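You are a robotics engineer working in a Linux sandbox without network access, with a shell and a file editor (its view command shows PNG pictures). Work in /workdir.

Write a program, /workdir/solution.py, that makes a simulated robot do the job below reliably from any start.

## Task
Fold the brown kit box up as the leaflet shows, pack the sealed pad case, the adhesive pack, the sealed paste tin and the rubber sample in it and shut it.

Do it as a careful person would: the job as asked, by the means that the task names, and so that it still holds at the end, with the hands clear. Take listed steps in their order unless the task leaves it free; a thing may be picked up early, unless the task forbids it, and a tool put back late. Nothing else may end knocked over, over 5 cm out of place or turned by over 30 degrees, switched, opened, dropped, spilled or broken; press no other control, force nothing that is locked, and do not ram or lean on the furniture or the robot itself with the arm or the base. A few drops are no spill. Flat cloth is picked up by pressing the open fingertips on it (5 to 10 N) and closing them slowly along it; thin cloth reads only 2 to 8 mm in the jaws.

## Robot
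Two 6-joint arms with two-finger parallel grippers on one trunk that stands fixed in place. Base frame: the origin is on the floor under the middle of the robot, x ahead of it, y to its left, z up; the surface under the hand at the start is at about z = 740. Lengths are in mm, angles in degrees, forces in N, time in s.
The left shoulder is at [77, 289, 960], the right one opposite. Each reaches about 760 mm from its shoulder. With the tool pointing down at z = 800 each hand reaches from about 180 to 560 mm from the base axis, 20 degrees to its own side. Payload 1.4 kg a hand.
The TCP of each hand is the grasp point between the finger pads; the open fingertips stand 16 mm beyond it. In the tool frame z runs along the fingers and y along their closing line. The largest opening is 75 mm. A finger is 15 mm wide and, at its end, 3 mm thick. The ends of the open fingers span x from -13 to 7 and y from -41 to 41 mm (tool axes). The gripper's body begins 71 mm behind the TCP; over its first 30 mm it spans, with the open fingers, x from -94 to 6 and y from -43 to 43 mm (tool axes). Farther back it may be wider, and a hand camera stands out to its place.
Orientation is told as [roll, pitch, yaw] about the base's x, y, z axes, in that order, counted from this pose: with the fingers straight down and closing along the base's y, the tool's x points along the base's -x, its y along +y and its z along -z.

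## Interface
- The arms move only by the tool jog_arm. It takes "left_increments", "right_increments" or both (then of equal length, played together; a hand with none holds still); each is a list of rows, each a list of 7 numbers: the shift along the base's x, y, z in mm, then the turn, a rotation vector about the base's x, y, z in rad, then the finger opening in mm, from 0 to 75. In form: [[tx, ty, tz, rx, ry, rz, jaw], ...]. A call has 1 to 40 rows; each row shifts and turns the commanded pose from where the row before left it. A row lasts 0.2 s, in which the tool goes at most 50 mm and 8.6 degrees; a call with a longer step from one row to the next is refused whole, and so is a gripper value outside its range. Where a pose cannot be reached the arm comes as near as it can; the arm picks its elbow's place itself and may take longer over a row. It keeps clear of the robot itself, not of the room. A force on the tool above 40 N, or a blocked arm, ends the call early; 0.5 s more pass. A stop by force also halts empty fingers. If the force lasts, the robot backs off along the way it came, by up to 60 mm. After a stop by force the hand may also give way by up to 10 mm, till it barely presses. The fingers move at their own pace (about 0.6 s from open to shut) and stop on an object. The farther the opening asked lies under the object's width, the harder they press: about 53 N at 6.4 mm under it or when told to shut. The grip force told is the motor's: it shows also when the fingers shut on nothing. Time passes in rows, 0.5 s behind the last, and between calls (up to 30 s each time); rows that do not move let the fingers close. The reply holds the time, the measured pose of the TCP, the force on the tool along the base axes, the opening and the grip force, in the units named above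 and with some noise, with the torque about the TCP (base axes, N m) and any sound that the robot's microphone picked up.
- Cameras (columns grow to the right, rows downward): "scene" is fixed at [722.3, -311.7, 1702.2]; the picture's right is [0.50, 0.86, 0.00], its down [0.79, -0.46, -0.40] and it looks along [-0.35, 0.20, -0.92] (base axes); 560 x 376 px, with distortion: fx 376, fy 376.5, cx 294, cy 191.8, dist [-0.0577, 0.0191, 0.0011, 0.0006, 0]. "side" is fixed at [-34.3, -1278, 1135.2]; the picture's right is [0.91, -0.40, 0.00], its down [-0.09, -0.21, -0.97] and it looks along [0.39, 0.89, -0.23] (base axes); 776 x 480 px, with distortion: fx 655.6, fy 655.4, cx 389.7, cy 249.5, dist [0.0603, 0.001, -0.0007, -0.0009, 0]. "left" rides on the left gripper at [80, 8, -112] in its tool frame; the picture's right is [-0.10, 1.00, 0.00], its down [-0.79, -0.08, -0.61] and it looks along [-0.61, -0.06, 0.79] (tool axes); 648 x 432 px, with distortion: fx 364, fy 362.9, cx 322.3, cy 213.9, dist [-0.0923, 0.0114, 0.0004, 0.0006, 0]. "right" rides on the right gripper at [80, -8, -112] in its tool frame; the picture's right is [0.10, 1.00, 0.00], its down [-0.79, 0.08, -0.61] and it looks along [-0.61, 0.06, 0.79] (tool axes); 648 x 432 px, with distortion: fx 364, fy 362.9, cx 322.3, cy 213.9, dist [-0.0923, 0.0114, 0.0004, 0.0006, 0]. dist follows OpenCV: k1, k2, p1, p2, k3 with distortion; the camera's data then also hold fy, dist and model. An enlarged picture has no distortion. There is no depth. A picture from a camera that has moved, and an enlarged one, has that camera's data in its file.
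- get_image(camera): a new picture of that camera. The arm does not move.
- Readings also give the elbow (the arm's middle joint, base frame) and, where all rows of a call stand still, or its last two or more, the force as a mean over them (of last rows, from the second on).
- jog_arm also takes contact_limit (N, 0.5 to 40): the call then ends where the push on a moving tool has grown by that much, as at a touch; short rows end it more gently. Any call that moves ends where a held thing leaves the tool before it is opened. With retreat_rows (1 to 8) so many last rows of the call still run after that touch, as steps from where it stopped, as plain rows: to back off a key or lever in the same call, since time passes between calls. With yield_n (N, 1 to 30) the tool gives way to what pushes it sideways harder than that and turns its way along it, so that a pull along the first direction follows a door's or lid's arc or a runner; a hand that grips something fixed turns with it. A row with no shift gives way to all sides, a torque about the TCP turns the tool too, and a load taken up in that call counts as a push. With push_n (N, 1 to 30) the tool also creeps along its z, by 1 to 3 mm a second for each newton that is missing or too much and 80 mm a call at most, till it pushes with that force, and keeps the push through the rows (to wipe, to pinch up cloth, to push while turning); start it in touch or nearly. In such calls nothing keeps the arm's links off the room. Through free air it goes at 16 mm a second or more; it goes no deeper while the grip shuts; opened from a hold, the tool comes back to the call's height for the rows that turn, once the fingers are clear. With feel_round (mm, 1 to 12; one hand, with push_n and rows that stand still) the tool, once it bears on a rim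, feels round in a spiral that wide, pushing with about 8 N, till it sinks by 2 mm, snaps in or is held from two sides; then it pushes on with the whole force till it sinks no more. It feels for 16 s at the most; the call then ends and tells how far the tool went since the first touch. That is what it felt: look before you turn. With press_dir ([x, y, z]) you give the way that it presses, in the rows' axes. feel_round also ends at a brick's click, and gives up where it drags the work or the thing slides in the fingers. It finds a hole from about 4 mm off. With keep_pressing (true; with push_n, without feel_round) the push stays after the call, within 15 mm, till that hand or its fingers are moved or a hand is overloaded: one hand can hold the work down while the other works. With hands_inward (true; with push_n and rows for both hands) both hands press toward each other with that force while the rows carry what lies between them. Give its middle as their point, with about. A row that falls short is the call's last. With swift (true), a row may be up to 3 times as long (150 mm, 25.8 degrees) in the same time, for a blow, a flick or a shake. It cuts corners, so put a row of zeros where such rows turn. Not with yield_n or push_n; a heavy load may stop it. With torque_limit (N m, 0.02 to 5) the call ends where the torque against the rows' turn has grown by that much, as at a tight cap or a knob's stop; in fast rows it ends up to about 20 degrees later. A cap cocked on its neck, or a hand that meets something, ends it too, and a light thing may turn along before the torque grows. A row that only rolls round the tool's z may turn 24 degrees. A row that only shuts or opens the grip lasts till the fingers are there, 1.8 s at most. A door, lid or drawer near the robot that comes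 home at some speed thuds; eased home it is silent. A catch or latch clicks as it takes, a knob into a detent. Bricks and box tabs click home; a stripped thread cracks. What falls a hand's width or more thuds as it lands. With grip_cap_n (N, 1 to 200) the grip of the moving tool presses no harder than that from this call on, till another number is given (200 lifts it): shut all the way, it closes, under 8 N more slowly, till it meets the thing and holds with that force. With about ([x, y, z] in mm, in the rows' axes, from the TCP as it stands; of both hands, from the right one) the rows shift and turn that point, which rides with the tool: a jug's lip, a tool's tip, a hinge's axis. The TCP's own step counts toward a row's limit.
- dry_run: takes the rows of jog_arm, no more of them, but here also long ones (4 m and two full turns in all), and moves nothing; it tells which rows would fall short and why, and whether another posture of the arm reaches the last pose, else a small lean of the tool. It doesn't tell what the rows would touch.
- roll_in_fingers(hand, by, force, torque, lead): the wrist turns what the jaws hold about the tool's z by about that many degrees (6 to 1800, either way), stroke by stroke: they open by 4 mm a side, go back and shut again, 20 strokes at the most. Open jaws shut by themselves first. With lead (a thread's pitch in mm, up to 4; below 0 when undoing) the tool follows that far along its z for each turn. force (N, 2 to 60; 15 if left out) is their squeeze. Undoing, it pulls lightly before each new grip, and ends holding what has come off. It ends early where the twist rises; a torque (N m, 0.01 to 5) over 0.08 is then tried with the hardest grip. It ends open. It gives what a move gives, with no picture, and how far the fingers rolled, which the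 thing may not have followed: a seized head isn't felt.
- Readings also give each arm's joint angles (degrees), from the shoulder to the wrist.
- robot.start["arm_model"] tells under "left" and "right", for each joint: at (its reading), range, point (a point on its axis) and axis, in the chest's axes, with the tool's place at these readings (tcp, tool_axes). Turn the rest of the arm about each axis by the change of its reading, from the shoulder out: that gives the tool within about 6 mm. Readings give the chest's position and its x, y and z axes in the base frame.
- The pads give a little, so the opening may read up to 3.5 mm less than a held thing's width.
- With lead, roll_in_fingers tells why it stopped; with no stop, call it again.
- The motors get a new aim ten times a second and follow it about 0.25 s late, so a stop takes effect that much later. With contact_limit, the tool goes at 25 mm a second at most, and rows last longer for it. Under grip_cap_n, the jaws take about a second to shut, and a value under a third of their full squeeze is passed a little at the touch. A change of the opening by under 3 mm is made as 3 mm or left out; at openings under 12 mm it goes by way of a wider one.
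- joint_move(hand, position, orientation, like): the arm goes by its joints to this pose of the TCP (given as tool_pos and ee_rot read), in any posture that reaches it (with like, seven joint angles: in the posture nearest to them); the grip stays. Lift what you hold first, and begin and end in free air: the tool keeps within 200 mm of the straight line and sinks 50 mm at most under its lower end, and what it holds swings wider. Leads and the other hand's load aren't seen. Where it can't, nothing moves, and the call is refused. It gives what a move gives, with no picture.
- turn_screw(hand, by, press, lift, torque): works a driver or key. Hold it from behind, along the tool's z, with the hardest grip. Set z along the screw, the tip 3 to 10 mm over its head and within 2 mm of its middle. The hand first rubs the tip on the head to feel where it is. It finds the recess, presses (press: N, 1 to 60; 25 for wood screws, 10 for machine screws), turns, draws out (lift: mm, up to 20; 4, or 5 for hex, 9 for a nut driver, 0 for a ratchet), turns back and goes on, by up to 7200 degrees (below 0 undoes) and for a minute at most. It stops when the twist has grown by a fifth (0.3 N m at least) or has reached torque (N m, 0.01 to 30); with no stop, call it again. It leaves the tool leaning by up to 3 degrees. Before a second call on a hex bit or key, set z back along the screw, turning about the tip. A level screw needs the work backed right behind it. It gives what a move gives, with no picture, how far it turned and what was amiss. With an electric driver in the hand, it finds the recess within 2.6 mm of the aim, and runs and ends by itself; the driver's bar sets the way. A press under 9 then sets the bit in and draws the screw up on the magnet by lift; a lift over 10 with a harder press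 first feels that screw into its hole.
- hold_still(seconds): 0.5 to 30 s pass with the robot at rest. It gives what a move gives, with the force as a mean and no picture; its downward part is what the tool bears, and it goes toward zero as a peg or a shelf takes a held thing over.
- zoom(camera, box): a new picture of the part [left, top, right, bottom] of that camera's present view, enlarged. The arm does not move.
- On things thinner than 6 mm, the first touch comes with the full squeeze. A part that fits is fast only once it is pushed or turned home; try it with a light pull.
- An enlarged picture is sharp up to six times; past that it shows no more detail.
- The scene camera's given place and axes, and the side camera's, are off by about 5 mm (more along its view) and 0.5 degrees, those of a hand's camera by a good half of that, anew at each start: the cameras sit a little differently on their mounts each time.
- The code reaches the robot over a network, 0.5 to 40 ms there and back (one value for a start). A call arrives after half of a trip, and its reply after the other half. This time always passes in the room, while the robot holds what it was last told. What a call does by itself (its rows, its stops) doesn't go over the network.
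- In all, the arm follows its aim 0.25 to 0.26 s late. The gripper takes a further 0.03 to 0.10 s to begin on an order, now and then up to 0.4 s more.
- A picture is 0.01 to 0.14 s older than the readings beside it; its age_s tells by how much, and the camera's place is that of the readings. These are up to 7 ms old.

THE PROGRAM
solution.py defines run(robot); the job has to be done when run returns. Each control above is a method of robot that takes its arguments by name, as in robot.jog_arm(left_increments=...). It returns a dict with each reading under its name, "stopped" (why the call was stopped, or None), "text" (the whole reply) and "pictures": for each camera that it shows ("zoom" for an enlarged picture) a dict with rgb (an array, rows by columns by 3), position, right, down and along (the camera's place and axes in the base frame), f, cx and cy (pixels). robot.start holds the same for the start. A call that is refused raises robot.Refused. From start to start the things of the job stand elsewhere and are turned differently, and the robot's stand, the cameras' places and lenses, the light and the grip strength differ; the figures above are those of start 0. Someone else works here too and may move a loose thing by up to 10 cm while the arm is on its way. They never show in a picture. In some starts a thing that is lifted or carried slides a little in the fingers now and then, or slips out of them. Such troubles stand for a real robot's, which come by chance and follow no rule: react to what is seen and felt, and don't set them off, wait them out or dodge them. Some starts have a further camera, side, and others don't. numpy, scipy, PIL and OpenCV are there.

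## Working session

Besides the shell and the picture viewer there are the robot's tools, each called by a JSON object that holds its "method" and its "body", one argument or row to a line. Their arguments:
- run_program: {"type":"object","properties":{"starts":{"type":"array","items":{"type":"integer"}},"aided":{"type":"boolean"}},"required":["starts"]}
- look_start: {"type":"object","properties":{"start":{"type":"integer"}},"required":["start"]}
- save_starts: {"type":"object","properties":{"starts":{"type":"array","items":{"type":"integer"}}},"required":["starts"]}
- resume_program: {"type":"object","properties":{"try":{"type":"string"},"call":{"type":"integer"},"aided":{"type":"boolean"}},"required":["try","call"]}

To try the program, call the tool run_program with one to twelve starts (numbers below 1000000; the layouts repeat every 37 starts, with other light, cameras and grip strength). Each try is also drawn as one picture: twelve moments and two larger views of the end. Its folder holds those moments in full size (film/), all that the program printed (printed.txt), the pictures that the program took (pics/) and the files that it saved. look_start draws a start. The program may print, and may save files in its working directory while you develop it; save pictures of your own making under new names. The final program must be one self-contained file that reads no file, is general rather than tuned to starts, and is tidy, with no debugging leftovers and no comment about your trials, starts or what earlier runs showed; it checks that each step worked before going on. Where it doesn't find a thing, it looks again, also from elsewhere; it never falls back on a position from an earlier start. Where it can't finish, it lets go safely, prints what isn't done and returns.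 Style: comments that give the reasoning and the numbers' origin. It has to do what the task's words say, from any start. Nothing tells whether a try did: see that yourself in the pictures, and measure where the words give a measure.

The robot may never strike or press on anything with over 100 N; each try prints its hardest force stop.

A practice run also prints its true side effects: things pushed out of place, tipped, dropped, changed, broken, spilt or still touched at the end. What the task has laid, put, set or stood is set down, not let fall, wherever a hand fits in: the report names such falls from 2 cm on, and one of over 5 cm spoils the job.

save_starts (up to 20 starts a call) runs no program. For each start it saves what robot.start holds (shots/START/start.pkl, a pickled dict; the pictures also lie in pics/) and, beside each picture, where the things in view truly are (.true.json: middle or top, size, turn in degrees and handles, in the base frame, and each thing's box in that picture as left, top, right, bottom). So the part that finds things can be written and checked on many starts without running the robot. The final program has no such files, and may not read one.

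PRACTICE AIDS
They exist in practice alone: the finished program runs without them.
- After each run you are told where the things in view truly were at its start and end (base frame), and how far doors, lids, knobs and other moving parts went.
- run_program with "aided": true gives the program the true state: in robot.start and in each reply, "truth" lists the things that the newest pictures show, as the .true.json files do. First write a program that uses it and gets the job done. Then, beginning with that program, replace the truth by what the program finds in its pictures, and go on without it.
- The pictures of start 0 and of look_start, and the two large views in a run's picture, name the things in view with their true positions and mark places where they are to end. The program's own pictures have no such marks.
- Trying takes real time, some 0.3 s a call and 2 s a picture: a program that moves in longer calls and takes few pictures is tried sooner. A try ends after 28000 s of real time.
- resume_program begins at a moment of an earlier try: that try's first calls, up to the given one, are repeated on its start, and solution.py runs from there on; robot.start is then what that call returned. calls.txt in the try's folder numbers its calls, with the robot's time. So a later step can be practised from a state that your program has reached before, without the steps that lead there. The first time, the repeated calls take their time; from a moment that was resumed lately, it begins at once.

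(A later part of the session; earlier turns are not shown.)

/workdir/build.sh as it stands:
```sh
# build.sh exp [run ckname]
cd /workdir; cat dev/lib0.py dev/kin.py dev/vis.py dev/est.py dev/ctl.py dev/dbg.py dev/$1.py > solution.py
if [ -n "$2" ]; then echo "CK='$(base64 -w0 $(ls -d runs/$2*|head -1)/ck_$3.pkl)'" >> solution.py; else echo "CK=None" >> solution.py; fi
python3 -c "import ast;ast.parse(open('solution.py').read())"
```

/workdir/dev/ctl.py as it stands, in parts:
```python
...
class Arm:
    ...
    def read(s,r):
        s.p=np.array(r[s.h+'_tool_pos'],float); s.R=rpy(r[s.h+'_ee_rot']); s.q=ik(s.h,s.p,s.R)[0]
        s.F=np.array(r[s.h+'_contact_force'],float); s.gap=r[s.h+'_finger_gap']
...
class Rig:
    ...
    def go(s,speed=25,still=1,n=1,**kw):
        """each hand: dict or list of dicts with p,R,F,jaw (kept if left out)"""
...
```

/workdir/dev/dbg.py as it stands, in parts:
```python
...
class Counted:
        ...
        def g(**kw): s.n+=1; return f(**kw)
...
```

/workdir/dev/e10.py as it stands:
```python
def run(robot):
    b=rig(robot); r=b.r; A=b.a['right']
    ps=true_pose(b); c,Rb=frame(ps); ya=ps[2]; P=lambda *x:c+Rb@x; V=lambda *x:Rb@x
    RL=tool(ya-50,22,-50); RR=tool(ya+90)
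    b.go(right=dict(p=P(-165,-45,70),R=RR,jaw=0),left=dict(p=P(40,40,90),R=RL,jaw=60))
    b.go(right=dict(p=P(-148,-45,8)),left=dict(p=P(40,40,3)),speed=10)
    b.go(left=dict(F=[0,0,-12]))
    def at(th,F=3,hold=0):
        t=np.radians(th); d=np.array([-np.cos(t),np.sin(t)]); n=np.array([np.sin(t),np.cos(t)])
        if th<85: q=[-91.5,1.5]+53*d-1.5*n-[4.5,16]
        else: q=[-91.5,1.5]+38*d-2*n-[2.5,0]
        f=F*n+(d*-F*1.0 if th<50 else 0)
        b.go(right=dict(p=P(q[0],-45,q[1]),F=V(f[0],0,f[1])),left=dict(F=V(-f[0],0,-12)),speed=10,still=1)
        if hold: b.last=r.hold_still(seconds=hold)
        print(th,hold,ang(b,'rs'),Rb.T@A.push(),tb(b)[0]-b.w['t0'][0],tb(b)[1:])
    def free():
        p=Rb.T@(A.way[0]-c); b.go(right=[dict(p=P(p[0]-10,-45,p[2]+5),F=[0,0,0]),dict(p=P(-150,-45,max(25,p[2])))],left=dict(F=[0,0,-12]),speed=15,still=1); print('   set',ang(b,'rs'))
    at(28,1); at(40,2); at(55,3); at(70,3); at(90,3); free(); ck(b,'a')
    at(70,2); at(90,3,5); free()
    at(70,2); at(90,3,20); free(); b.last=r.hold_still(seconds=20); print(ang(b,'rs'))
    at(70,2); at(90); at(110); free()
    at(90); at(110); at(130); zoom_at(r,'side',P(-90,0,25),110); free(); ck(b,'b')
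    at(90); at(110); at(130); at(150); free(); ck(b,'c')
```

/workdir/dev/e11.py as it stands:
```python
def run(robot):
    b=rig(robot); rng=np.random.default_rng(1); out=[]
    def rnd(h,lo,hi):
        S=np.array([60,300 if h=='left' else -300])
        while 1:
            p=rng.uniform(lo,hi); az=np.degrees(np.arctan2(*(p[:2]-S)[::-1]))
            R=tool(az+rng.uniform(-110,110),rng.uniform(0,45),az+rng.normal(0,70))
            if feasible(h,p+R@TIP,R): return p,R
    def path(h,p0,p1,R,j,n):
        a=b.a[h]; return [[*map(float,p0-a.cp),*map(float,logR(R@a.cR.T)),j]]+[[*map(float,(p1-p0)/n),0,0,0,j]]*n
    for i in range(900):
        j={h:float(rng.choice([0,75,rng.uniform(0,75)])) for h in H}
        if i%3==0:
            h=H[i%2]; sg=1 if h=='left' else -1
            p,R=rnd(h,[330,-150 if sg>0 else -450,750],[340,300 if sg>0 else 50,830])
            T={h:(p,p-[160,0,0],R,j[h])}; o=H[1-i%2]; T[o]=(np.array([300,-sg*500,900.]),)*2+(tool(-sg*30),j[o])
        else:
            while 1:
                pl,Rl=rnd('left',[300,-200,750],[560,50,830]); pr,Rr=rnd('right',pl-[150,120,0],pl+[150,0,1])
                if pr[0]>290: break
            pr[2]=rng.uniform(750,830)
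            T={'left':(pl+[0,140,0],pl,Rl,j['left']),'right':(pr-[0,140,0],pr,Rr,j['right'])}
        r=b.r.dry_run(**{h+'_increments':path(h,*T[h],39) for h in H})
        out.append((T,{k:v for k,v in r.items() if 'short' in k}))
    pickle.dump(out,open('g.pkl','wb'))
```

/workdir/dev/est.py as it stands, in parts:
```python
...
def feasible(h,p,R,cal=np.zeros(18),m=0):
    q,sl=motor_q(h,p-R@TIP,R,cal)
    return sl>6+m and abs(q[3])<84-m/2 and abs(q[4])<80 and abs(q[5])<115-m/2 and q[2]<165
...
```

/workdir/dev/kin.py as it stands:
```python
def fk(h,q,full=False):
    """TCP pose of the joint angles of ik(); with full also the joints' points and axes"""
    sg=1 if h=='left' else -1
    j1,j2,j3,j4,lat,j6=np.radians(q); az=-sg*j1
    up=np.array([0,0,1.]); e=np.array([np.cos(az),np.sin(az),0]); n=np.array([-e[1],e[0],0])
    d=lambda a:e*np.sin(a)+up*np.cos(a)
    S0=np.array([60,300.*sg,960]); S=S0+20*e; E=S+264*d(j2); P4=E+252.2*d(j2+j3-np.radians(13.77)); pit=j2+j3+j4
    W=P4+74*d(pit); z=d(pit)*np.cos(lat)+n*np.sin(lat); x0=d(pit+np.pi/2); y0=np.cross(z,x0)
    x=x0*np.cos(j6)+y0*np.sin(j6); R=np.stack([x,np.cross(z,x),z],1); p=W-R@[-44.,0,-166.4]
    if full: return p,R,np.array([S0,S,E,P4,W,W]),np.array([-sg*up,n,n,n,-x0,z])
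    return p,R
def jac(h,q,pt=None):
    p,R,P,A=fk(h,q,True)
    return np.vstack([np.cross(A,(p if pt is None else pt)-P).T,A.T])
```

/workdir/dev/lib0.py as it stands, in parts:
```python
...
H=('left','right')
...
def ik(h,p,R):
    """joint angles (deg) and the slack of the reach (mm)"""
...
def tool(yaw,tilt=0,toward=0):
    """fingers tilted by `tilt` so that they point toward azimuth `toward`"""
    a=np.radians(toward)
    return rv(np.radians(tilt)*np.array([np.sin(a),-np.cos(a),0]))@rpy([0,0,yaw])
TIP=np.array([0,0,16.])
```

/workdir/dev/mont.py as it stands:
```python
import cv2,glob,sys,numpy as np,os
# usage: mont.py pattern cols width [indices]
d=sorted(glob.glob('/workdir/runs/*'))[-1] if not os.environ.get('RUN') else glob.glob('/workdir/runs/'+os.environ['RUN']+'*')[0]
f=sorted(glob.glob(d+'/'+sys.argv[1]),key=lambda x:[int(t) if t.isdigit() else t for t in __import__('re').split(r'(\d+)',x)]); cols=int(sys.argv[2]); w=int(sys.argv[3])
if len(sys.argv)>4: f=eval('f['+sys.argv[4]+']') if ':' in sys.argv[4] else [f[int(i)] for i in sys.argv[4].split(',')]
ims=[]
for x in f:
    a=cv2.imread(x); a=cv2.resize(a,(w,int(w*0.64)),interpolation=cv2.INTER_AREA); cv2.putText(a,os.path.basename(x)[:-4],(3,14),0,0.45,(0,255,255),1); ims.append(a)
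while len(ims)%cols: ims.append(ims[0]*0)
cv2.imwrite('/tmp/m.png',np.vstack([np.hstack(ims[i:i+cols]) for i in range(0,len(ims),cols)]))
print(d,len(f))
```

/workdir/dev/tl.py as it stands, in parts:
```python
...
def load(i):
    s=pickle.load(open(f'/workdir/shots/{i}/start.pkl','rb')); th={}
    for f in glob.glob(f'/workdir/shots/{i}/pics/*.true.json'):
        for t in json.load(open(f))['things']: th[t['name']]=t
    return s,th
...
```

{"method": "resume_program", "body": {
  "try": "016_start12",
  "call": 27
}}

```text
start 12: the program ran to its end; ended at 63 s after 900 calls; force stops 0; side effects: none; picture: runs/022_start12/film.png
truly, at the start (base frame, mm): brown kit box middle [446.0, -69.0, 741.0], turned -176.0 degrees; sealed pad case middle [529.0, 179.0, 749.0], turned -23.0 degrees; brown kit box inside top [446.0, -71.0, 743.0], turned -176.0 degrees; adhesive pack middle [509.0, 275.0, 750.0], turned 19.0 degrees; sealed paste tin middle [419.0, 253.0, 749.0], turned -60.0 degrees; rubber sample middle [367.0, 172.0, 749.0], turned 27.0 degrees; brown kit box right side middle [328.0, -78.0, 741.0], turned to 0.0 degrees (shut 90.0, open 0.0); brown kit box right front ear middle [320.0, 34.0, 741.0], turned to -0.0 degrees (shut 90.0, open 0.0); brown kit box right back ear middle [337.0, -191.0, 741.0], turned to 0.0 degrees (shut 90.0, open 0.0); brown kit box inner wall middle [433.0, 103.0, 741.0], turned to -0.0 degrees (shut 90.0, open 0.0); brown kit box wall top middle [435.0, 73.0, 741.0], turned to -0.0 degrees (shut 90.0, open 0.0); brown kit box front wall middle [438.0, 43.0, 741.0], turned to -0.0 degrees (shut 90.0, open 0.0); brown kit box back wall middle [455.0, -182.0, 741.0], turned to -0.0 degrees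 (shut 90.0, open 0.0); brown kit box right lid wing middle [356.0, -302.0, 741.0], turned to 0.0 degrees (shut 90.0, open 0.0); brown kit box left front ear middle [555.0, 52.0, 741.0], turned to -0.0 degrees (shut 90.0, open 0.0); brown kit box left side middle [564.0, -61.0, 741.0], turned to 0.0 degrees (shut 90.0, open 0.0)
truly, at the end (base frame, mm): brown kit box middle [446.0, -69.0, 741.0], turned -176.0 degrees; sealed pad case middle [529.0, 179.0, 749.0], turned -23.0 degrees; brown kit box inside top [446.0, -71.0, 743.0], turned -176.0 degrees; adhesive pack middle [509.0, 275.0, 750.0], turned 19.0 degrees; sealed paste tin middle [419.0, 253.0, 749.0], turned -60.0 degrees; rubber sample middle [367.0, 172.0, 749.0], turned 27.0 degrees; brown kit box right lid wing middle [356.0, -302.0, 741.0], turned to 0.0 degrees (shut 90.0, open 0.0); brown kit box right back ear middle [337.0, -191.0, 741.0], turned to 0.0 degrees (shut 90.0, open 0.0); brown kit box lid middle [463.0, -290.0, 741.0], turned to 0.0 degrees (shut 90.0, open 0.0); brown kit box inner wall middle [433.0, 103.0, 741.0], turned to -0.0 degrees (shut 90.0, open 0.0); brown kit box right front ear middle [320.0, 34.0, 741.0], turned to -0.0 degrees (shut 90.0, open 0.0); brown kit box back wall middle [455.0, -182.0, 741.0], turned to -0.0 degrees (shut 90.0, open 0.0); brown kit box wall top middle [435.0, 73.0, 741.0], turned to -0.0 degrees (shut 90.0, open 0.0); brown kit box lid flap middle [471.0, -393.0, 741.0], turned to 0.0 degrees (shut 90.0, open 0.0); brown kit box front wall middle [438.0, 43.0, 741.0], turned to -0.0 degrees (shut 90.0, open 0.0); brown kit box right side middle [328.0, -78.0, 741.0], turned to 0.0 degrees (shut 90.0, open 0.0)
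truly, parts that move: brown kit box right side turns from 90 (shut) to 0 (open) degrees: 0 at the start, 0 to 0 on the way, 0 at the end; brown kit box right front ear turns from 90 (shut) to 0 (open) degrees: -0 at the start, -0 to -0 on the way, -0 at the end; brown kit box right back ear turns from 90 (shut) to 0 (open) degrees: 0 at the start, 0 to 0 on the way, 0 at the end; brown kit box inner wall turns from 90 (shut) to 0 (open) degrees: -0 at the start, -0 to -0 on the way, -0 at the end; brown kit box wall top turns from 90 (shut) to 0 (open) degrees: -0 at the start, -0 to -0 on the way, -0 at the end; brown kit box front wall turns from 90 (shut) to 0 (open) degrees: -0 at the start, -0 to -0 on the way, -0 at the end; brown kit box back wall turns from 90 (shut) to 0 (open) degrees: -0 at the start, -0 to -0 on the way, -0 at the end; brown kit box right lid wing turns from 90 (shut) to 0 (open) degrees: 0 at the start, 0 to 0 on the way, 0 at the end
```

```bash
cd /workdir; cat > dev/g1.py <<'E'
import sys,pickle,re,collections
for f in ('lib0','kin'): exec(open('/workdir/dev/%s.py'%f).read())
D=pickle.load(open('/workdir/runs/022_start12/g.pkl','rb')); cnt=collections.Counter(); body=[]; pair=[]
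for i,(T,r) in enumerate(D):
    ev=[(int(re.search(r'\(row (\d+)',v).group(1)),re.search(r'\(row \d+: ([^;]*)',v).group(1),k) for k,v in r.items()]
    if not ev: cnt['none']+=1; continue
    n,why,k=min(ev); cnt[why[:30],n==1]+=1
    if n<2: continue
    st={h:(T[h][0]+(T[h][1]-T[h][0])*(n-1.5)/39,T[h][2],T[h][3]) for h in H}
    if 'body' in why: h=k.split()[0]; body.append((h,*st[h]))
    if 'other arm' in why: pair.append(st)
print(cnt); pickle.dump((body,pair),open('/tmp/g.pkl','wb'))
d=np.array([np.linalg.norm(s['left'][0]-s['right'][0]) for s in pair]); print(np.percentile(d,[0,5,25,50,75,95,100]))
print(np.percentile([b[1][0] for b in body],[0,5,25,50,75,95,100]))
E
python3 dev/g1.py; python3 - <<'E'
import cv2,glob,numpy as np
f=sorted(glob.glob('/workdir/runs/00[345]*/pics/*zoom.png')); print(len(f))
E
RUN=005 python3 dev/mont.py 'pics/*zoom.png' 3 520 0:6
```

```text
Counter({'none': 514, ("the arm would meet the robot's", False): 289, ('the arm would meet the other a', False): 58, ('joint 6 at its end (1 is at th', True): 25, ("the arm would meet the robot's", True): 6, ('joint 4 at its end (1 is at th', True): 3, ('joint 6 at its end (1 is at th', False): 2, ('joint 3 at its end (1 is at th', False): 2, ('the arm is stretched', True): 1})
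[ 40.1  53.7 123.3 159.5 202.3 247.  299. ]
[173.1 186.  216.6 238.9 271.3 304.2 317.4]
20
/workdir/runs/005_start0 6
```

View /tmp/m.png

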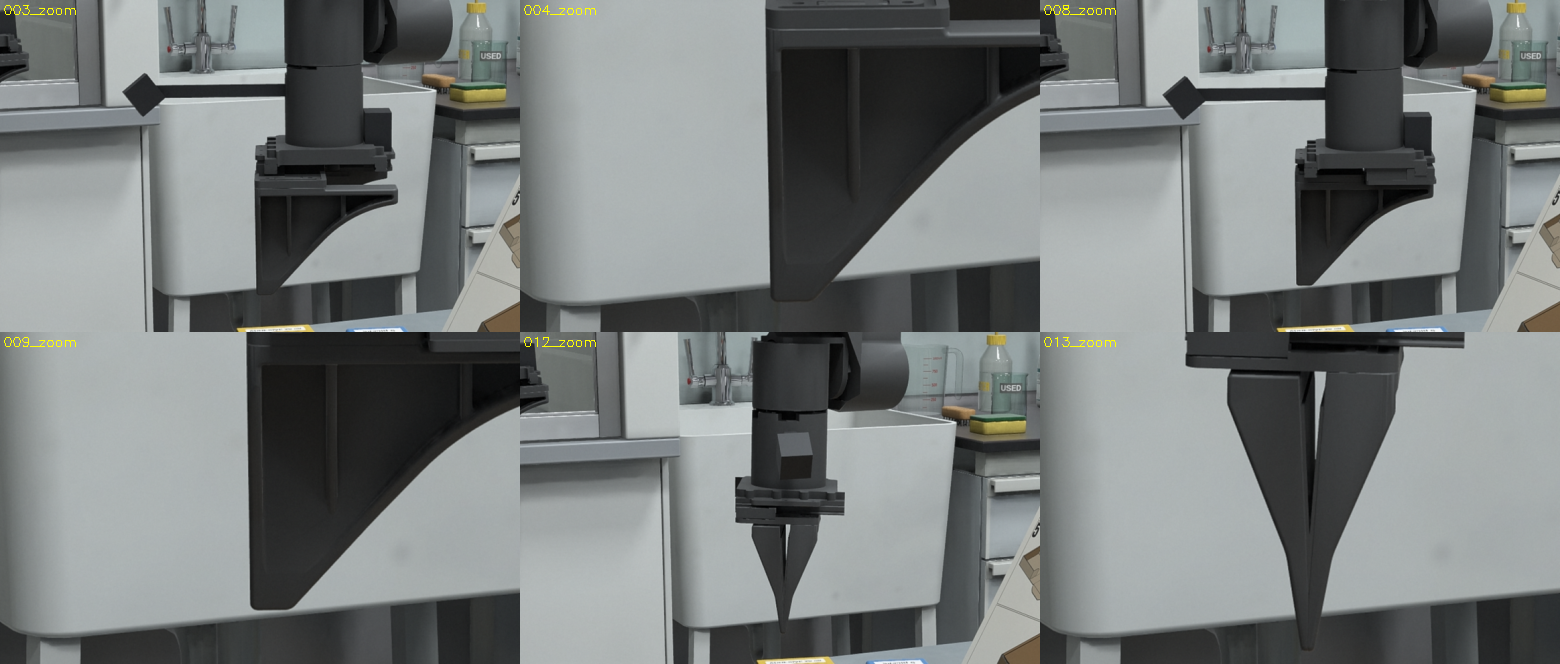

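```bash
cd /workdir; cat > dev/g2.py <<'E'
import sys,pickle,re
for f in ('lib0','kin'): exec(open('/workdir/dev/%s.py'%f).read())
def balls(h,p,R,jaw):
    q=ik(h,p,R)[0]; _,_,P,A=fk(h,q,True); B=[]; N=[]
    g=jaw/2; sg=1 if h=='left' else -1
    L=[('tip',(0,s*(g+1),11),6) for s in (1,-1)]+[('f1',(x,s*(g+2),z),7) for s in (1,-1) for x,z in ((0,-3),(-14,-3),(0,-16),(-27,-16))]
    L+=[('f2',(x,s*(g+7),z),11) for s in (1,-1) for x,z in ((-4,-32),(-22,-32),(-42,-32))]+[('f3',(x,s*(g+11),-52),13) for s in (1,-1) for x in (-6,-30,-54,-77)]
    L+=[('body',(x,y,-75),14) for x in (-6,-31,-56,-81) for y in (-31,0,31)]
    L+=[('cyl',(-44,0,z),30) for z in (-105,-135,-166,-180)]+[('cam',(82,8*sg,-115),18),('stalk',(50,5*sg,-118),8),('stalk',(20,3*sg,-118),8)]
    for n,c,r in L: B.append([*(p+R@c),r]); N.append(n)
    for k in (30,58): B.append([*(P[4]-A[4]*k),34]); N.append('m5')
    B.append([*((P[4]+P[3])/2-A[4]*45),34]); N.append('l4')
    for k in (-12,12): B.append([*(P[3]+A[3]*k),36]); N.append('j4')
    el=P[2]+np.cross(A[2],P[3]-P[2])/252*-0
    for t in np.linspace(.12,1,8): B.append([*(P[3]+(P[2]-P[3])*t),36]); N.append('fore')
    return np.array(B),N
if __name__=='__main__':
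  body,pair=pickle.load(open('/tmp/g.pkl','rb'))
  from scipy.optimize import least_squares
  BB=[balls(*x) for x in body]
  def d(x,B):
    dx=np.maximum(B[:,0]-x[0],0); dz=np.maximum(np.maximum(B[:,2]-x[1],x[2]-B[:,2]),0); dy=np.maximum(np.abs(B[:,1])-x[4],0)
    return np.sqrt(dx*dx+dz*dz+dy*dy)-B[:,3]-x[3]
  r=least_squares(lambda x:[d(x,B).min() for B,_ in BB],[150,880,820,15,400],loss='soft_l1',f_scale=2); print(r.x,np.percentile(r.fun,[0,5,50,95,100]))
  import collections; C=collections.defaultdict(list)
  for (B,N),e in zip(BB,r.fun): C[N[d(r.x,B).argmin()]].append(e)
  for k,v in C.items(): print(k,len(v),np.percentile(v,[0,25,50,75,100]))
  C=collections.defaultdict(list)
  for s in pair:
    (A,Na),(B,Nb)=[balls(h,*s[h]) for h in H]; D=np.linalg.norm(A[:,None,:3]-B[None,:,:3],axis=2)-A[:,3,None]-B[:,3]; i,j=np.unravel_index(D.argmin(),D.shape)
    C[tuple(sorted((Na[i],Nb[j])))].append(round(D.min()))
  for k,v in C.items(): print(k,sorted(v))
E
python3 dev/g2.py
```

```text
[207.  870.  781.7 -14.9 424.2] [-19.1  -9.7   0.9   3.9  13.1]
cam 88 [-3.1 -3.1 -3.1 -3.1  1.5]
body 104 [0.9 0.9 0.9 0.9 9.1]
cyl 22 [-15.1 -11.9  -8.2  -3.4   0.7]
f3 55 [ 1.9  1.9  1.9  1.9 13.1]
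f2 9 [3.9 3.9 3.9 3.9 6.3]
m5 10 [-19.1 -19.1 -15.7  -4.1  -0.9]
f1 1 [7.9 7.9 7.9 7.9 7.9]
('f3', 'tip') [6]
('cam', 'f3') [0]
('body', 'cyl') [19, 22, 45, 65]
('body', 'body') [-3, 2, 12, 13, 19, 21, 28, 30, 32, 48, 55]
('body', 'f3') [-17, -12, -12, 0, 3, 20, 21, 35, 36, 40, 42, 50, 58]
('cam', 'f2') [-17, 18]
('cam', 'cyl') [-22, -9, 1, 1, 19, 47, 72]
('body', 'f2') [-16, 9, 18]
('f3', 'f3') [-16, -7]
('f3', 'm5') [12]
('f2', 'f3') [-18, -16]
('f2', 'tip') [-13]
('f3', 'stalk') [-12]
('body', 'm5') [13]
('body', 'cam') [-19, -15, 27]
('body', 'j4') [19]
('cyl', 'f3') [13]
('fore', 'j4') [0]
('body', 'tip') [-15]
('cam', 'cam') [58]
```

```bash
cd /workdir; python3 - <<'E'
s=open('dev/e11.py').read()
s=s.replace("range(900)","range(1300)").replace("if i%3==0:","if False:").replace("pl-[150,120,0],pl+[150,0,1]","pl-[130,1,0],pl+[130,0,1]").replace("(pl+[0,140,0],pl,","(pl+[0,150,0],pl,").replace("(pr-[0,140,0],pr,","(pr-[0,150,0],pr,")
open('dev/e11.py','w').write(s)
E
sh build.sh e11 016 cal
```

```text
(no output)
```

{"method": "resume_program", "body": {
  "try": "016_start12",
  "call": 27
}}

```text
start 12: the program ran to its end; ended at 68 s after 1300 calls; force stops 0; side effects: none; picture: runs/023_start12/film.png
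truly, at the start (base frame, mm): brown kit box middle [446.0, -69.0, 741.0], turned -176.0 degrees; sealed pad case middle [529.0, 179.0, 749.0], turned -23.0 degrees; brown kit box inside top [446.0, -71.0, 743.0], turned -176.0 degrees; adhesive pack middle [509.0, 275.0, 750.0], turned 19.0 degrees; sealed paste tin middle [419.0, 253.0, 749.0], turned -60.0 degrees; rubber sample middle [367.0, 172.0, 749.0], turned 27.0 degrees; brown kit box right side middle [328.0, -78.0, 741.0], turned to 0.0 degrees (shut 90.0, open 0.0); brown kit box right front ear middle [320.0, 34.0, 741.0], turned to -0.0 degrees (shut 90.0, open 0.0); brown kit box right back ear middle [337.0, -191.0, 741.0], turned to 0.0 degrees (shut 90.0, open 0.0); brown kit box inner wall middle [433.0, 103.0, 741.0], turned to -0.0 degrees (shut 90.0, open 0.0); brown kit box wall top middle [435.0, 73.0, 741.0], turned to -0.0 degrees (shut 90.0, open 0.0); brown kit box front wall middle [438.0, 43.0, 741.0], turned to -0.0 degrees (shut 90.0, open 0.0); brown kit box back wall middle [455.0, -182.0, 741.0], turned to -0.0 degrees (shut 90.0, open 0.0); brown kit box right lid wing middle [356.0, -302.0, 741.0], turned to 0.0 degrees (shut 90.0, open 0.0); brown kit box left front ear middle [555.0, 52.0, 741.0], turned to -0.0 degrees (shut 90.0, open 0.0); brown kit box left side middle [564.0, -61.0, 741.0], turned to 0.0 degrees (shut 90.0, open 0.0)
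truly, at the end (base frame, mm): brown kit box middle [446.0, -69.0, 741.0], turned -176.0 degrees; sealed pad case middle [529.0, 179.0, 749.0], turned -23.0 degrees; brown kit box inside top [446.0, -71.0, 743.0], turned -176.0 degrees; adhesive pack middle [509.0, 275.0, 750.0], turned 19.0 degrees; sealed paste tin middle [419.0, 253.0, 749.0], turned -60.0 degrees; rubber sample middle [367.0, 172.0, 749.0], turned 27.0 degrees; brown kit box right lid wing middle [356.0, -302.0, 741.0], turned to 0.0 degrees (shut 90.0, open 0.0); brown kit box right back ear middle [337.0, -191.0, 741.0], turned to 0.0 degrees (shut 90.0, open 0.0); brown kit box lid middle [463.0, -290.0, 741.0], turned to 0.0 degrees (shut 90.0, open 0.0); brown kit box inner wall middle [433.0, 103.0, 741.0], turned to -0.0 degrees (shut 90.0, open 0.0); brown kit box right front ear middle [320.0, 34.0, 741.0], turned to -0.0 degrees (shut 90.0, open 0.0); brown kit box back wall middle [455.0, -182.0, 741.0], turned to -0.0 degrees (shut 90.0, open 0.0); brown kit box wall top middle [435.0, 73.0, 741.0], turned to -0.0 degrees (shut 90.0, open 0.0); brown kit box lid flap middle [471.0, -393.0, 741.0], turned to 0.0 degrees (shut 90.0, open 0.0); brown kit box front wall middle [438.0, 43.0, 741.0], turned to -0.0 degrees (shut 90.0, open 0.0); brown kit box right side middle [328.0, -78.0, 741.0], turned to 0.0 degrees (shut 90.0, open 0.0)
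truly, parts that move: brown kit box right side turns from 90 (shut) to 0 (open) degrees: 0 at the start, 0 to 0 on the way, 0 at the end; brown kit box right front ear turns from 90 (shut) to 0 (open) degrees: -0 at the start, -0 to -0 on the way, -0 at the end; brown kit box right back ear turns from 90 (shut) to 0 (open) degrees: 0 at the start, 0 to 0 on the way, 0 at the end; brown kit box inner wall turns from 90 (shut) to 0 (open) degrees: -0 at the start, -0 to -0 on the way, -0 at the end; brown kit box wall top turns from 90 (shut) to 0 (open) degrees: -0 at the start, -0 to -0 on the way, -0 at the end; brown kit box front wall turns from 90 (shut) to 0 (open) degrees: -0 at the start, -0 to -0 on the way, -0 at the end; brown kit box back wall turns from 90 (shut) to 0 (open) degrees: -0 at the start, -0 to -0 on the way, -0 at the end; brown kit box right lid wing turns from 90 (shut) to 0 (open) degrees: 0 at the start, 0 to 0 on the way, 0 at the end
```

```bash
cd /workdir; sed -i 's/022_start12/023_start12/; s#/tmp/g.pkl#/tmp/g2.pkl#; $d' dev/g1.py; python3 dev/g1.py; cat > dev/g3.py <<'E'
import sys,pickle,re
for f in ('lib0','kin'): exec(open('/workdir/dev/%s.py'%f).read())
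from scipy.optimize import least_squares
pair=pickle.load(open('/tmp/g2.pkl','rb'))[1]+pickle.load(open('/tmp/g.pkl','rb'))[1]
F={h:[fk(h,ik(h,*s[h][:2])[0],True) for s in pair] for h in H}
P={h:np.array([f[0] for f in F[h]]) for h in H}; R={h:np.array([f[1] for f in F[h]]) for h in H}; J={h:np.array([f[2] for f in F[h]]) for h in H}; A={h:np.array([f[3] for f in F[h]]) for h in H}
JW={h:np.array([s[h][2] for s in pair]) for h in H}
# symmetric pairs: x,y,z,r,k(jaw)
S0=np.array([[0,0,5,10,1],[-20,5,-30,25,1],[-10,30,-70,30,0],[-75,30,-70,30,0],[-44,0,-110,45,0],[-44,0,-160,40,0],[82,0,-115,25,0],[30,0,-115,15,0]],float)
def sph(h,x):
    S=x[:-4].reshape(-1,5); out=[]
    for s in (1,-1):
        c=np.stack([np.broadcast_to(S[:,0],(len(pair),len(S))),s*(S[:,1]+S[:,4]*JW[h][:,None]/2),np.broadcast_to(S[:,2],(len(pair),len(S)))],-1)
        out.append(P[h][:,None]+np.einsum('nij,nkj->nki',R[h],c))
    out+=[(J[h][:,4]-A[h][:,4]*x[-4])[:,None]]+[(J[h][:,3]+(J[h][:,2]-J[h][:,3])*t)[:,None] for t in (0,.2,.4)]
    return np.concatenate(out,1),np.r_[S[:,3],S[:,3],x[-3],x[-2],x[-1],x[-1]]
def res(x,T=0,arg=False):
    (a,r),(b,_)=sph('left',x),sph('right',x); D=(np.linalg.norm(a[:,:,None]-b[:,None],axis=3)-r[:,None]-r).reshape(len(a),-1)
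    m=D.min(1)
    if arg: return D.argmin(1),len(r)
    return m if not T else m-T*np.log(np.exp(-(D-m[:,None])/T).sum(1))
x0=np.r_[S0.ravel(),50,40,45,40]; x=x0.copy(); sd=np.r_[np.tile([30,30,30,30,.5],len(S0)),30,30,30,30]
for T in (4,1.5,0):
    x=least_squares(lambda x:np.r_[res(x,T),(x-x0)/sd*4],x,loss='soft_l1',f_scale=4,x_scale=sd,max_nfev=25).x; print(T,np.percentile(res(x),[0,2,10,25,50,75,90,98,100]))
print(x[:-4].reshape(-1,5),x[-4:]); i,n=res(x,0,True); print(np.bincount(np.r_[i//n,i%n],minlength=n))
E
python3 dev/g3.py
```

```text
Counter({'none': 1045, ('the arm would meet the other a', False): 190, ('joint 6 at its end (1 is at th', True): 54, ("the arm would meet the robot's", True): 6, ('the arm would meet the other a', True): 2, ('joint 6 at its end (1 is at th', False): 2, ("the arm would meet the robot's", False): 1})
[ 12.6  44.1  95.9 125.7 172.6 236.2 284.2]
4 [-31.6 -21.4  -9.5  -3.    1.4   6.4  14.5  28.5  50.2]
1.5 [-29.4 -24.5 -10.3  -3.7   0.1   5.   13.4  26.7  50. ]
0 [-29.8 -24.9 -10.3  -3.9  -0.2   4.4  13.2  26.5  50.1]
[[   3.9   17.5   14.5   12.1    1.1]
 [ -10.7    4.7  -27.3    8.6    0.8]
 [ -12.5   69.3  -83.7   16.2   -0.6]
 [ -93.5   36.3 -104.6    9.7    0.3]
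 [ -32.7    0.   -80.2    6.2   -0.3]
 [ -54.5   -7.2 -197.7   55.4   -0.2]
 [ 126.3   19.8 -107.3   14.8   -0.4]
 [  13.5    3.2 -110.9    9.    -0.1]] [11.9 34.8 44.5 32.3]
[ 9  9 56 52  3 84 29  5 19  8 31 46  7 99 20  6 10  2  0  1]
```

```bash
cd /workdir; cat > dev/g1.py <<'E'
import sys,pickle,re,collections
for f in ('lib0','kin'): exec(open('/workdir/dev/%s.py'%f).read())
ck=pickle.load(open('/workdir/runs/016_start12/ck_cal.pkl','rb'))['a']; pair=[]; cnt=collections.Counter()
for run in ('022','023'):
  for i,(T,r) in enumerate(pickle.load(open('/workdir/runs/%s_start12/g.pkl'%run,'rb'))):
    for k,v in r.items():
        n=int(re.search(r'\(row (\d+)',v).group(1)); h=k.split()[0]
        if 'other arm' not in v or n<2: continue
        o=H[h=='left']; cnt[h]+=1
        pair.append({h:(T[h][0]+(T[h][1]-T[h][0])*(n-1.5)/39,T[h][2],T[h][3]),o:(ck[o]['p'],ck[o]['R'],75.)})
print(cnt); pickle.dump(([],pair),open('/tmp/g2.pkl','wb'))
E
python3 dev/g1.py; sed -i "s#+pickle.load(open('/tmp/g.pkl','rb'))\[1\]##" dev/g3.py; python3 dev/g3.py; python3 - <<'E'
import pickle,collections
exec(open('/workdir/dev/g2.py').read().split("if __name__")[0])
C=collections.defaultdict(list)
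for s in pickle.load(open('/tmp/g2.pkl','rb'))[1]:
    (A,Na),(B,Nb)=[balls(h,*s[h]) for h in H]; D=np.linalg.norm(A[:,None,:3]-B[None,:,:3],axis=2)-A[:,3,None]-B[:,3]; i,j=np.unravel_index(D.argmin(),D.shape)
    C[tuple(sorted((Na[i],Nb[j])))].append(round(D.min()))
for k,v in C.items(): print(k,len(v),np.percentile(v,[0,25,50,75,100]))
E
```

```text
Counter({'left': 158, 'right': 97})
4 [-39.8 -32.9 -21.1  -5.8   0.2   8.   14.7  29.3  65.3]
1.5 [-38.7 -32.7 -19.4  -6.2   0.2   6.6  12.3  26.1  59.5]
0 [-35.6 -31.1 -17.9  -4.7  -0.    5.3  12.6  26.7  59. ]
[[   5.3   -0.6   80.6   24.7    1. ]
 [ -78.4  168.6  -67.1   40.3    3.9]
 [ -14.9   78.2 -158.7   10.6    1. ]
 [-161.6   45.4  -59.8   24.6    4.1]
 [ -58.    -9.1  -97.7   15.9    0.1]
 [-121.5   35.4 -160.5    7.2    0.2]
 [  95.9   55.6 -150.1    9.3    1.3]
 [  39.6  -26.1 -181.3    0.4   -0.2]] [127.7  24.   13.  -34. ]
[  7 131  25  26  10  22   2  18   5  95  31  20   5  26  13  23   6  44   0   1]
('body', 'f3') 78 [ 58.  172.5 217.  243.2 314. ]
('body', 'tip') 16 [ 52.  117.2 149.5 181.5 214. ]
('f3', 'f3') 23 [109.  171.5 195.  238.  311. ]
('cam', 'f3') 25 [ 83. 150. 193. 232. 253.]
('cyl', 'f3') 26 [ 56. 136. 172. 210. 295.]
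('f3', 'j4') 34 [ 49.  173.5 218.  254.5 305. ]
('cam', 'f2') 7 [ 77.  122.5 140.  160.  210. ]
('cam', 'tip') 6 [ 65.   81.  140.  160.8 268. ]
('body', 'f2') 14 [ 60.  119.8 180.5 217.2 245. ]
('f2', 'f3') 9 [ 68. 108. 157. 190. 255.]
('cyl', 'f2') 1 [174. 174. 174. 174. 174.]
('f3', 'tip') 9 [ 86. 134. 209. 213. 282.]
('body', 'f1') 3 [103.  130.5 158.  165.  172. ]
('cam', 'f1') 1 [79. 79. 79. 79. 79.]
('f1', 'f3') 2 [103.  105.2 107.5 109.8 112. ]
('f2', 'tip') 1 [194. 194. 194. 194. 194.]
```

```bash
cd /workdir; python3 - <<'E'
import pickle,collections,re
exec(open('/workdir/dev/g2.py').read().split("if __name__")[0])
D=pickle.load(open('/workdir/runs/023_start12/g.pkl','rb')); k=0; neg=[]
c=collections.Counter()
for T,r in D:
    o=[(h.split()[0],re.sub(r', (\d+, )+',' .. ',v)[:130]) for h,v in r.items() if 'other' in v]
    c[tuple(x[0] for x in o)]+=1
    if o and k<6: print(o); k+=1
    if not r:
        (A,Na),(B,Nb)=[balls(h,T[h][1],*T[h][2:]) for h in H]; d=np.linalg.norm(A[:,None,:3]-B[None,:,:3],axis=2)-A[:,3,None]-B[:,3]
        neg.append(d)
print(c); neg=np.array(neg); Na=np.array(Na); U=['tip','f2','f3','body','cam','stalk','cyl','m5','j4','fore']
print(U)
for a in U: print('%6s'%a,[int(np.sort(neg[:,Na==a][:,:,Na==b].min((1,2)))[0]) for b in U])
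E
```

```text
[('left', 'row 32 (row 32: the arm would meet the other arm; short by 4.0 mm and 0.0 degrees; another posture of the arm reaches the last pos')]
[('left', 'row 40 (row 40: the arm would meet the other arm; short by 4.0 mm and 0.0 degrees; another posture of the arm reaches the last pos')]
[('right', 'row 35 (row 35: the arm would meet the other arm; short by 4.0 mm and 0.0 degrees; another posture of the arm reaches the last pos')]
[('right', 'row 27 (row 27: the arm would meet the other arm; short by 4.0 mm and 0.0 degrees; another posture of the arm reaches the last pos')]
[('left', 'row 1 .. 20 (row 1: joint 6 at its end (1 is at the shoulder); short by 14.0 mm and 9.0 degrees; another posture of the arm reache')]
[('left', 'row 1 .. 21 (row 1: joint 6 at its end (1 is at the shoulder); short by 9.0 mm and 13.0 degrees; another posture of the arm reache'), ('right', 'row 19 (row 19: the arm would meet the other arm; short by 4.0 mm and 0.0 degrees; another posture of the arm reaches the last pos')]
Counter({(): 1053, ('left',): 136, ('right',): 105, ('left', 'right'): 6})
['tip', 'f2', 'f3', 'body', 'cam', 'stalk', 'cyl', 'm5', 'j4', 'fore']
   tip [-9, -11, -12, -10, -5, 4, -4, 33, 95, 126]
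    f2 [-12, -19, -20, -21, -23, -6, -35, -15, 53, 80]
    f3 [-11, -21, -23, -24, -21, -15, -37, -40, 24, 47]
  body [-9, -21, -24, -26, -27, -18, -39, -40, 0, 31]
   cam [8, -22, -26, -23, -18, -15, -39, -38, -14, 8]
 stalk [3, -10, -17, -20, -12, -13, -36, -34, -17, 6]
   cyl [5, -30, -37, -41, -41, -34, -57, -62, -57, -39]
    m5 [32, -18, -34, -42, -43, -39, -59, -59, -64, -34]
    j4 [97, 43, 9, -20, -32, -18, -53, -51, -66, -64]
  fore [119, 69, 30, 9, -5, -17, -57, -54, -62, -65]
```

```bash
cd /workdir; python3 - <<'E'
s=open('dev/e11.py').read()
s=s[:s.index("    for i in range(1300)")]+'''    b.go(right=dict(p=[300,-500,900],R=tool(20)))
    for i in range(14):
        pl,Rl=rnd('left',[330,-100,800],[520,50,830]); jl=float(rng.choice([0,75]))
        if not b.go(left=[dict(p=[350,100,900],R=tool(-30)),dict(p=pl+Rl@TIP,R=Rl,jaw=jl)],speed=40,still=2): continue
        L=b.a['left']
        for k in range(45):
            pr,Rr=rnd('right',pl+[-60,-1,-40],pl+[60,0,40]); j=float(rng.choice([0,75,rng.uniform(0,75)])); d=np.array([rng.uniform(-30,60),-300,0])
            if not feasible('right',pr+d+Rr@TIP,Rr): continue
            r=b.r.dry_run(right_increments=path('right',pr+d,pr,Rr,j,39))
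            out.append((dict(left=(L.p,L.p,L.R,jl),right=(pr+d,pr,Rr,j)),{k:v for k,v in r.items() if 'short' in k}))
    pickle.dump(out,open('g.pkl','wb'))
'''
open('dev/e11.py','w').write(s)
E
sh build.sh e11 016 cal
```

```text
(no output)
```

{"method": "resume_program", "body": {
  "try": "016_start12",
  "call": 27
}}

```text
start 12: the program ran to its end; ended at 134 s after 536 calls; force stops 0; side effects: none; picture: runs/024_start12/film.png
truly, at the start (base frame, mm): brown kit box middle [446.0, -69.0, 741.0], turned -176.0 degrees; sealed pad case middle [529.0, 179.0, 749.0], turned -23.0 degrees; brown kit box inside top [446.0, -71.0, 743.0], turned -176.0 degrees; adhesive pack middle [509.0, 275.0, 750.0], turned 19.0 degrees; sealed paste tin middle [419.0, 253.0, 749.0], turned -60.0 degrees; rubber sample middle [367.0, 172.0, 749.0], turned 27.0 degrees; brown kit box right side middle [328.0, -78.0, 741.0], turned to 0.0 degrees (shut 90.0, open 0.0); brown kit box right front ear middle [320.0, 34.0, 741.0], turned to -0.0 degrees (shut 90.0, open 0.0); brown kit box right back ear middle [337.0, -191.0, 741.0], turned to 0.0 degrees (shut 90.0, open 0.0); brown kit box inner wall middle [433.0, 103.0, 741.0], turned to -0.0 degrees (shut 90.0, open 0.0); brown kit box wall top middle [435.0, 73.0, 741.0], turned to -0.0 degrees (shut 90.0, open 0.0); brown kit box front wall middle [438.0, 43.0, 741.0], turned to -0.0 degrees (shut 90.0, open 0.0); brown kit box back wall middle [455.0, -182.0, 741.0], turned to -0.0 degrees (shut 90.0, open 0.0); brown kit box right lid wing middle [356.0, -302.0, 741.0], turned to 0.0 degrees (shut 90.0, open 0.0); brown kit box left front ear middle [555.0, 52.0, 741.0], turned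 to -0.0 degrees (shut 90.0, open 0.0); brown kit box left side middle [564.0, -61.0, 741.0], turned to 0.0 degrees (shut 90.0, open 0.0)
truly, at the end (base frame, mm): brown kit box middle [446.0, -69.0, 741.0], turned -176.0 degrees; sealed pad case middle [529.0, 179.0, 749.0], turned -23.0 degrees; brown kit box inside top [446.0, -71.0, 743.0], turned -176.0 degrees; adhesive pack middle [509.0, 275.0, 750.0], turned 19.0 degrees; sealed paste tin middle [419.0, 253.0, 749.0], turned -60.0 degrees; rubber sample middle [367.0, 172.0, 749.0], turned 27.0 degrees; brown kit box right front ear middle [320.0, 34.0, 741.0], turned to -0.0 degrees (shut 90.0, open 0.0); brown kit box front wall middle [438.0, 43.0, 741.0], turned to -0.0 degrees (shut 90.0, open 0.0); brown kit box wall top middle [435.0, 73.0, 741.0], turned to -0.0 degrees (shut 90.0, open 0.0); brown kit box inner wall middle [433.0, 103.0, 741.0], turned to -0.0 degrees (shut 90.0, open 0.0); brown kit box right side middle [328.0, -78.0, 741.0], turned to 0.0 degrees (shut 90.0, open 0.0); bored stopper middle [430.0, -538.0, 762.0], turned -90.0 degrees; bored stopper middle [430.0, -468.0, 762.0], turned -90.0 degrees; brown kit box left front ear middle [555.0, 52.0, 741.0], turned to -0.0 degrees (shut 90.0, open 0.0); bored stopper middle [430.0, -608.0, 762.0], turned -90.0 degrees; brown kit box left side middle [564.0, -61.0, 741.0], turned to 0.0 degrees (shut 90.0, open 0.0)
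truly, parts that move: brown kit box right side turns from 90 (shut) to 0 (open) degrees: 0 at the start, 0 to 0 on the way, 0 at the end; brown kit box right front ear turns from 90 (shut) to 0 (open) degrees: -0 at the start, -0 to -0 on the way, -0 at the end; brown kit box right back ear turns from 90 (shut) to 0 (open) degrees: 0 at the start, 0 to 0 on the way, 0 at the end; brown kit box inner wall turns from 90 (shut) to 0 (open) degrees: -0 at the start, -0 to -0 on the way, -0 at the end; brown kit box wall top turns from 90 (shut) to 0 (open) degrees: -0 at the start, -0 to -0 on the way, -0 at the end; brown kit box front wall turns from 90 (shut) to 0 (open) degrees: -0 at the start, -0 to -0 on the way, -0 at the end; brown kit box back wall turns from 90 (shut) to 0 (open) degrees: -0 at the start, -0 to -0 on the way, -0 at the end; brown kit box right lid wing turns from 90 (shut) to 0 (open) degrees: 0 at the start, 0 to 0 on the way, 0 at the end
```

```bash
cd /workdir; cat > dev/g1.py <<'E'
import sys,pickle,re,collections
exec(open('/workdir/dev/g2.py').read().split("if __name__")[0])
pair=[]; cnt=collections.Counter(); C=collections.defaultdict(list)
for i,(T,r) in enumerate(pickle.load(open('/workdir/runs/024_start12/g.pkl','rb'))):
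    if not r: cnt['none']+=1
    for k,v in r.items():
        n=int(re.search(r'\(row (\d+)',v).group(1)); cnt[re.search(r'\(row \d+: ([^;]*)',v).group(1)[:30],n<2,',' in v[:8]]+=1
        if 'other arm;' not in v or n<2: continue
        s={h:(T[h][0]+(T[h][1]-T[h][0])*(n-1.5)/39,T[h][2],T[h][3]) for h in H}; pair.append(s)
        (A,Na),(B,Nb)=[balls(h,*s[h]) for h in H]; D=np.linalg.norm(A[:,None,:3]-B[None,:,:3],axis=2)-A[:,3,None]-B[:,3]; i,j=np.unravel_index(D.argmin(),D.shape)
        C[tuple(sorted((Na[i],Nb[j])))].append(round(D.min()))
print(cnt); pickle.dump(([],pair),open('/tmp/g2.pkl','wb'))
for k,v in C.items():
    if len(v)>2: print(k,len(v),np.percentile(v,[0,25,50,75,100]))
E
python3 dev/g1.py
```

```text
Counter({('the arm would meet the other a', False, True): 446, 'none': 65, ('the arm would meet the other a', False, False): 10})
('cam', 'cyl') 54 [-39.  -18.8  -7.5  -1.   28. ]
('f2', 'f3') 17 [-20. -18.  -9.  -3.  28.]
('body', 'f3') 112 [-24.  -18.  -10.    2.2  33. ]
('body', 'body') 81 [-26. -18. -11.  10.  54.]
('body', 'f2') 39 [-22.  -16.5 -13.   -1.5  42. ]
('cam', 'm5') 7 [-19.  -17.  -13.   -1.5   9. ]
('body', 'cam') 14 [-23.  -16.8  -9.5   4.2  45. ]
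('cam', 'stalk') 3 [-12. -12. -12. -12. -12.]
('f1', 'f2') 3 [-17.  -15.5 -14.  -12.  -10. ]
('f3', 'f3') 36 [-21.  -16.  -12.5  -4.   30. ]
('body', 'cyl') 7 [-25.   -1.   18.   20.5  39. ]
('f3', 'm5') 4 [-21.  -18.8 -10.    8.5  40. ]
('f2', 'f2') 4 [-16.  -15.2 -13.   -6.5   7. ]
('cyl', 'f3') 32 [-35.  -24.2 -16.    0.2  43. ]
('body', 'stalk') 6 [-18.  -13.2  -7.5   0.5   9. ]
('body', 'f1') 5 [-14. -11.  -7.  -5.   3.]
('f1', 'f3') 7 [-14.  -12.5  -9.   -2.    5. ]
('f3', 'stalk') 5 [-3. -2.  0.  5. 11.]
('cam', 'cam') 3 [-26. -24. -22. -10.   2.]
('cyl', 'f2') 4 [-32.  -27.5 -23.  -19.2 -17. ]
('cam', 'f3') 3 [-18.  -15.5 -13.  -12.  -11. ]
```

```bash
cd /workdir
python3 dev/g3.py
```

```text
4 [-32.5 -13.2  -7.   -2.4   3.2   8.3  14.5  25.2  49.3]
1.5 [-35.  -14.5  -9.   -3.9   1.    6.3  11.2  22.   39.9]
0 [-35.9 -15.6  -9.6  -5.1   0.1   4.9  10.1  21.6  38.5]
[[  -3.2  -19.    25.2   11.5    1.3]
 [ -26.3    9.1  -24.6    4.4    1.1]
 [  -0.2   70.   -76.5  -82.7    0.2]
 [-206.2   98.9  -69.2  -11.3    0.2]
 [ -52.8    0.  -151.3   -3.3    0. ]
 [ -47.4    0.  -166.8   65.1   -0. ]
 [  91.9   -0.   -95.2  -64.2   -0. ]
 [  87.7    0.  -135.6  -22.     0. ]] [40.1 47.2 69.9 46.8]
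[ 42   7   0  25   0 244   0  18  45  10   0  10   0 269   0  35  10 194   2   1]
```

```bash
cd /workdir; cat > dev/g4.py <<'E'
exec(open('/workdir/dev/g3.py').read().split('# symmetric')[0])
def sph(h,x):
    W=J[h][:,4]; J4=J[h][:,3]; E=J[h][:,2]; T=P[h]+R[h]@np.array([x[0],0,x[1]]); out=[]; r=[]
    for t in np.linspace(0,1,6): out.append(W+(T-W)*t); r.append(x[2]+(x[3]-x[2])*t)
    for t in (.33,.66,1): out.append(W+(J4-W)*t); r.append(x[2]+(x[4]-x[2])*t)
    for t in (.15,.3,.45,.6): out.append(J4+(E-J4)*t); r.append(x[5])
    out.append(W-A[h][:,4]*x[6]); r.append(x[7])
    return np.stack(out,1),np.array(r)
def res(x):
    (a,r),(b,_)=sph('left',x),sph('right',x); return (np.linalg.norm(a[:,:,None]-b[:,None],axis=3)-r[:,None]-r).min((1,2))
for x0 in ([0,0,60,20,65,50,40,40],[-44,-60,60,60,65,50,40,40],[-44,0,60,40,60,60,0,10]):
    x=least_squares(res,x0,loss='soft_l1',f_scale=3).x; print(x,np.percentile(res(x),[0,2,10,25,50,75,90,98,100]))
E
python3 dev/g4.py
```

```text
[ 49.2 273.8  66.6 -63.3  68.9  68.9 -35.7 -39.4] [-39.1 -18.7 -12.8  -7.3   0.    7.5  17.6  47.5  87.4]
[ -34.6 -218.7   67.7   37.    70.1   51.    34.    32.5] [-29.9 -18.8 -12.5  -6.8  -0.2   7.6  21.9  58.5 104.2]
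[-36.3  23.   67.1 -12.7  69.9  51.1   0.   10. ] [-28.6 -17.7 -11.6  -5.9  -0.2   7.6  20.3  55.1 105.5]
```

```bash
cd /workdir
python3 - <<'E'
s=open('dev/e10.py').read()
s=s.replace("RL=tool(ya-50,22,-50); RR=tool(ya+90)","RL=tool(ya-90,28,-70); RR=tool(ya+90,18,ya+90)").replace("-45,","-30,").replace("P(40,40,90)","P(30,60,90)").replace("P(40,40,3)","P(30,60,3)").replace("-12]","-9]").replace(",-12)",",-9)")
s=s.replace("        if hold: b.last","        if not ok: raise SystemExit\n        if hold: b.last").replace("        b.go(right=dict(p=P(q[0]","        ok=b.go(right=dict(p=P(q[0]")
open('dev/e10.py','w').write(s)
E
sh build.sh e10 020 s4
```

```text
(no output)
```

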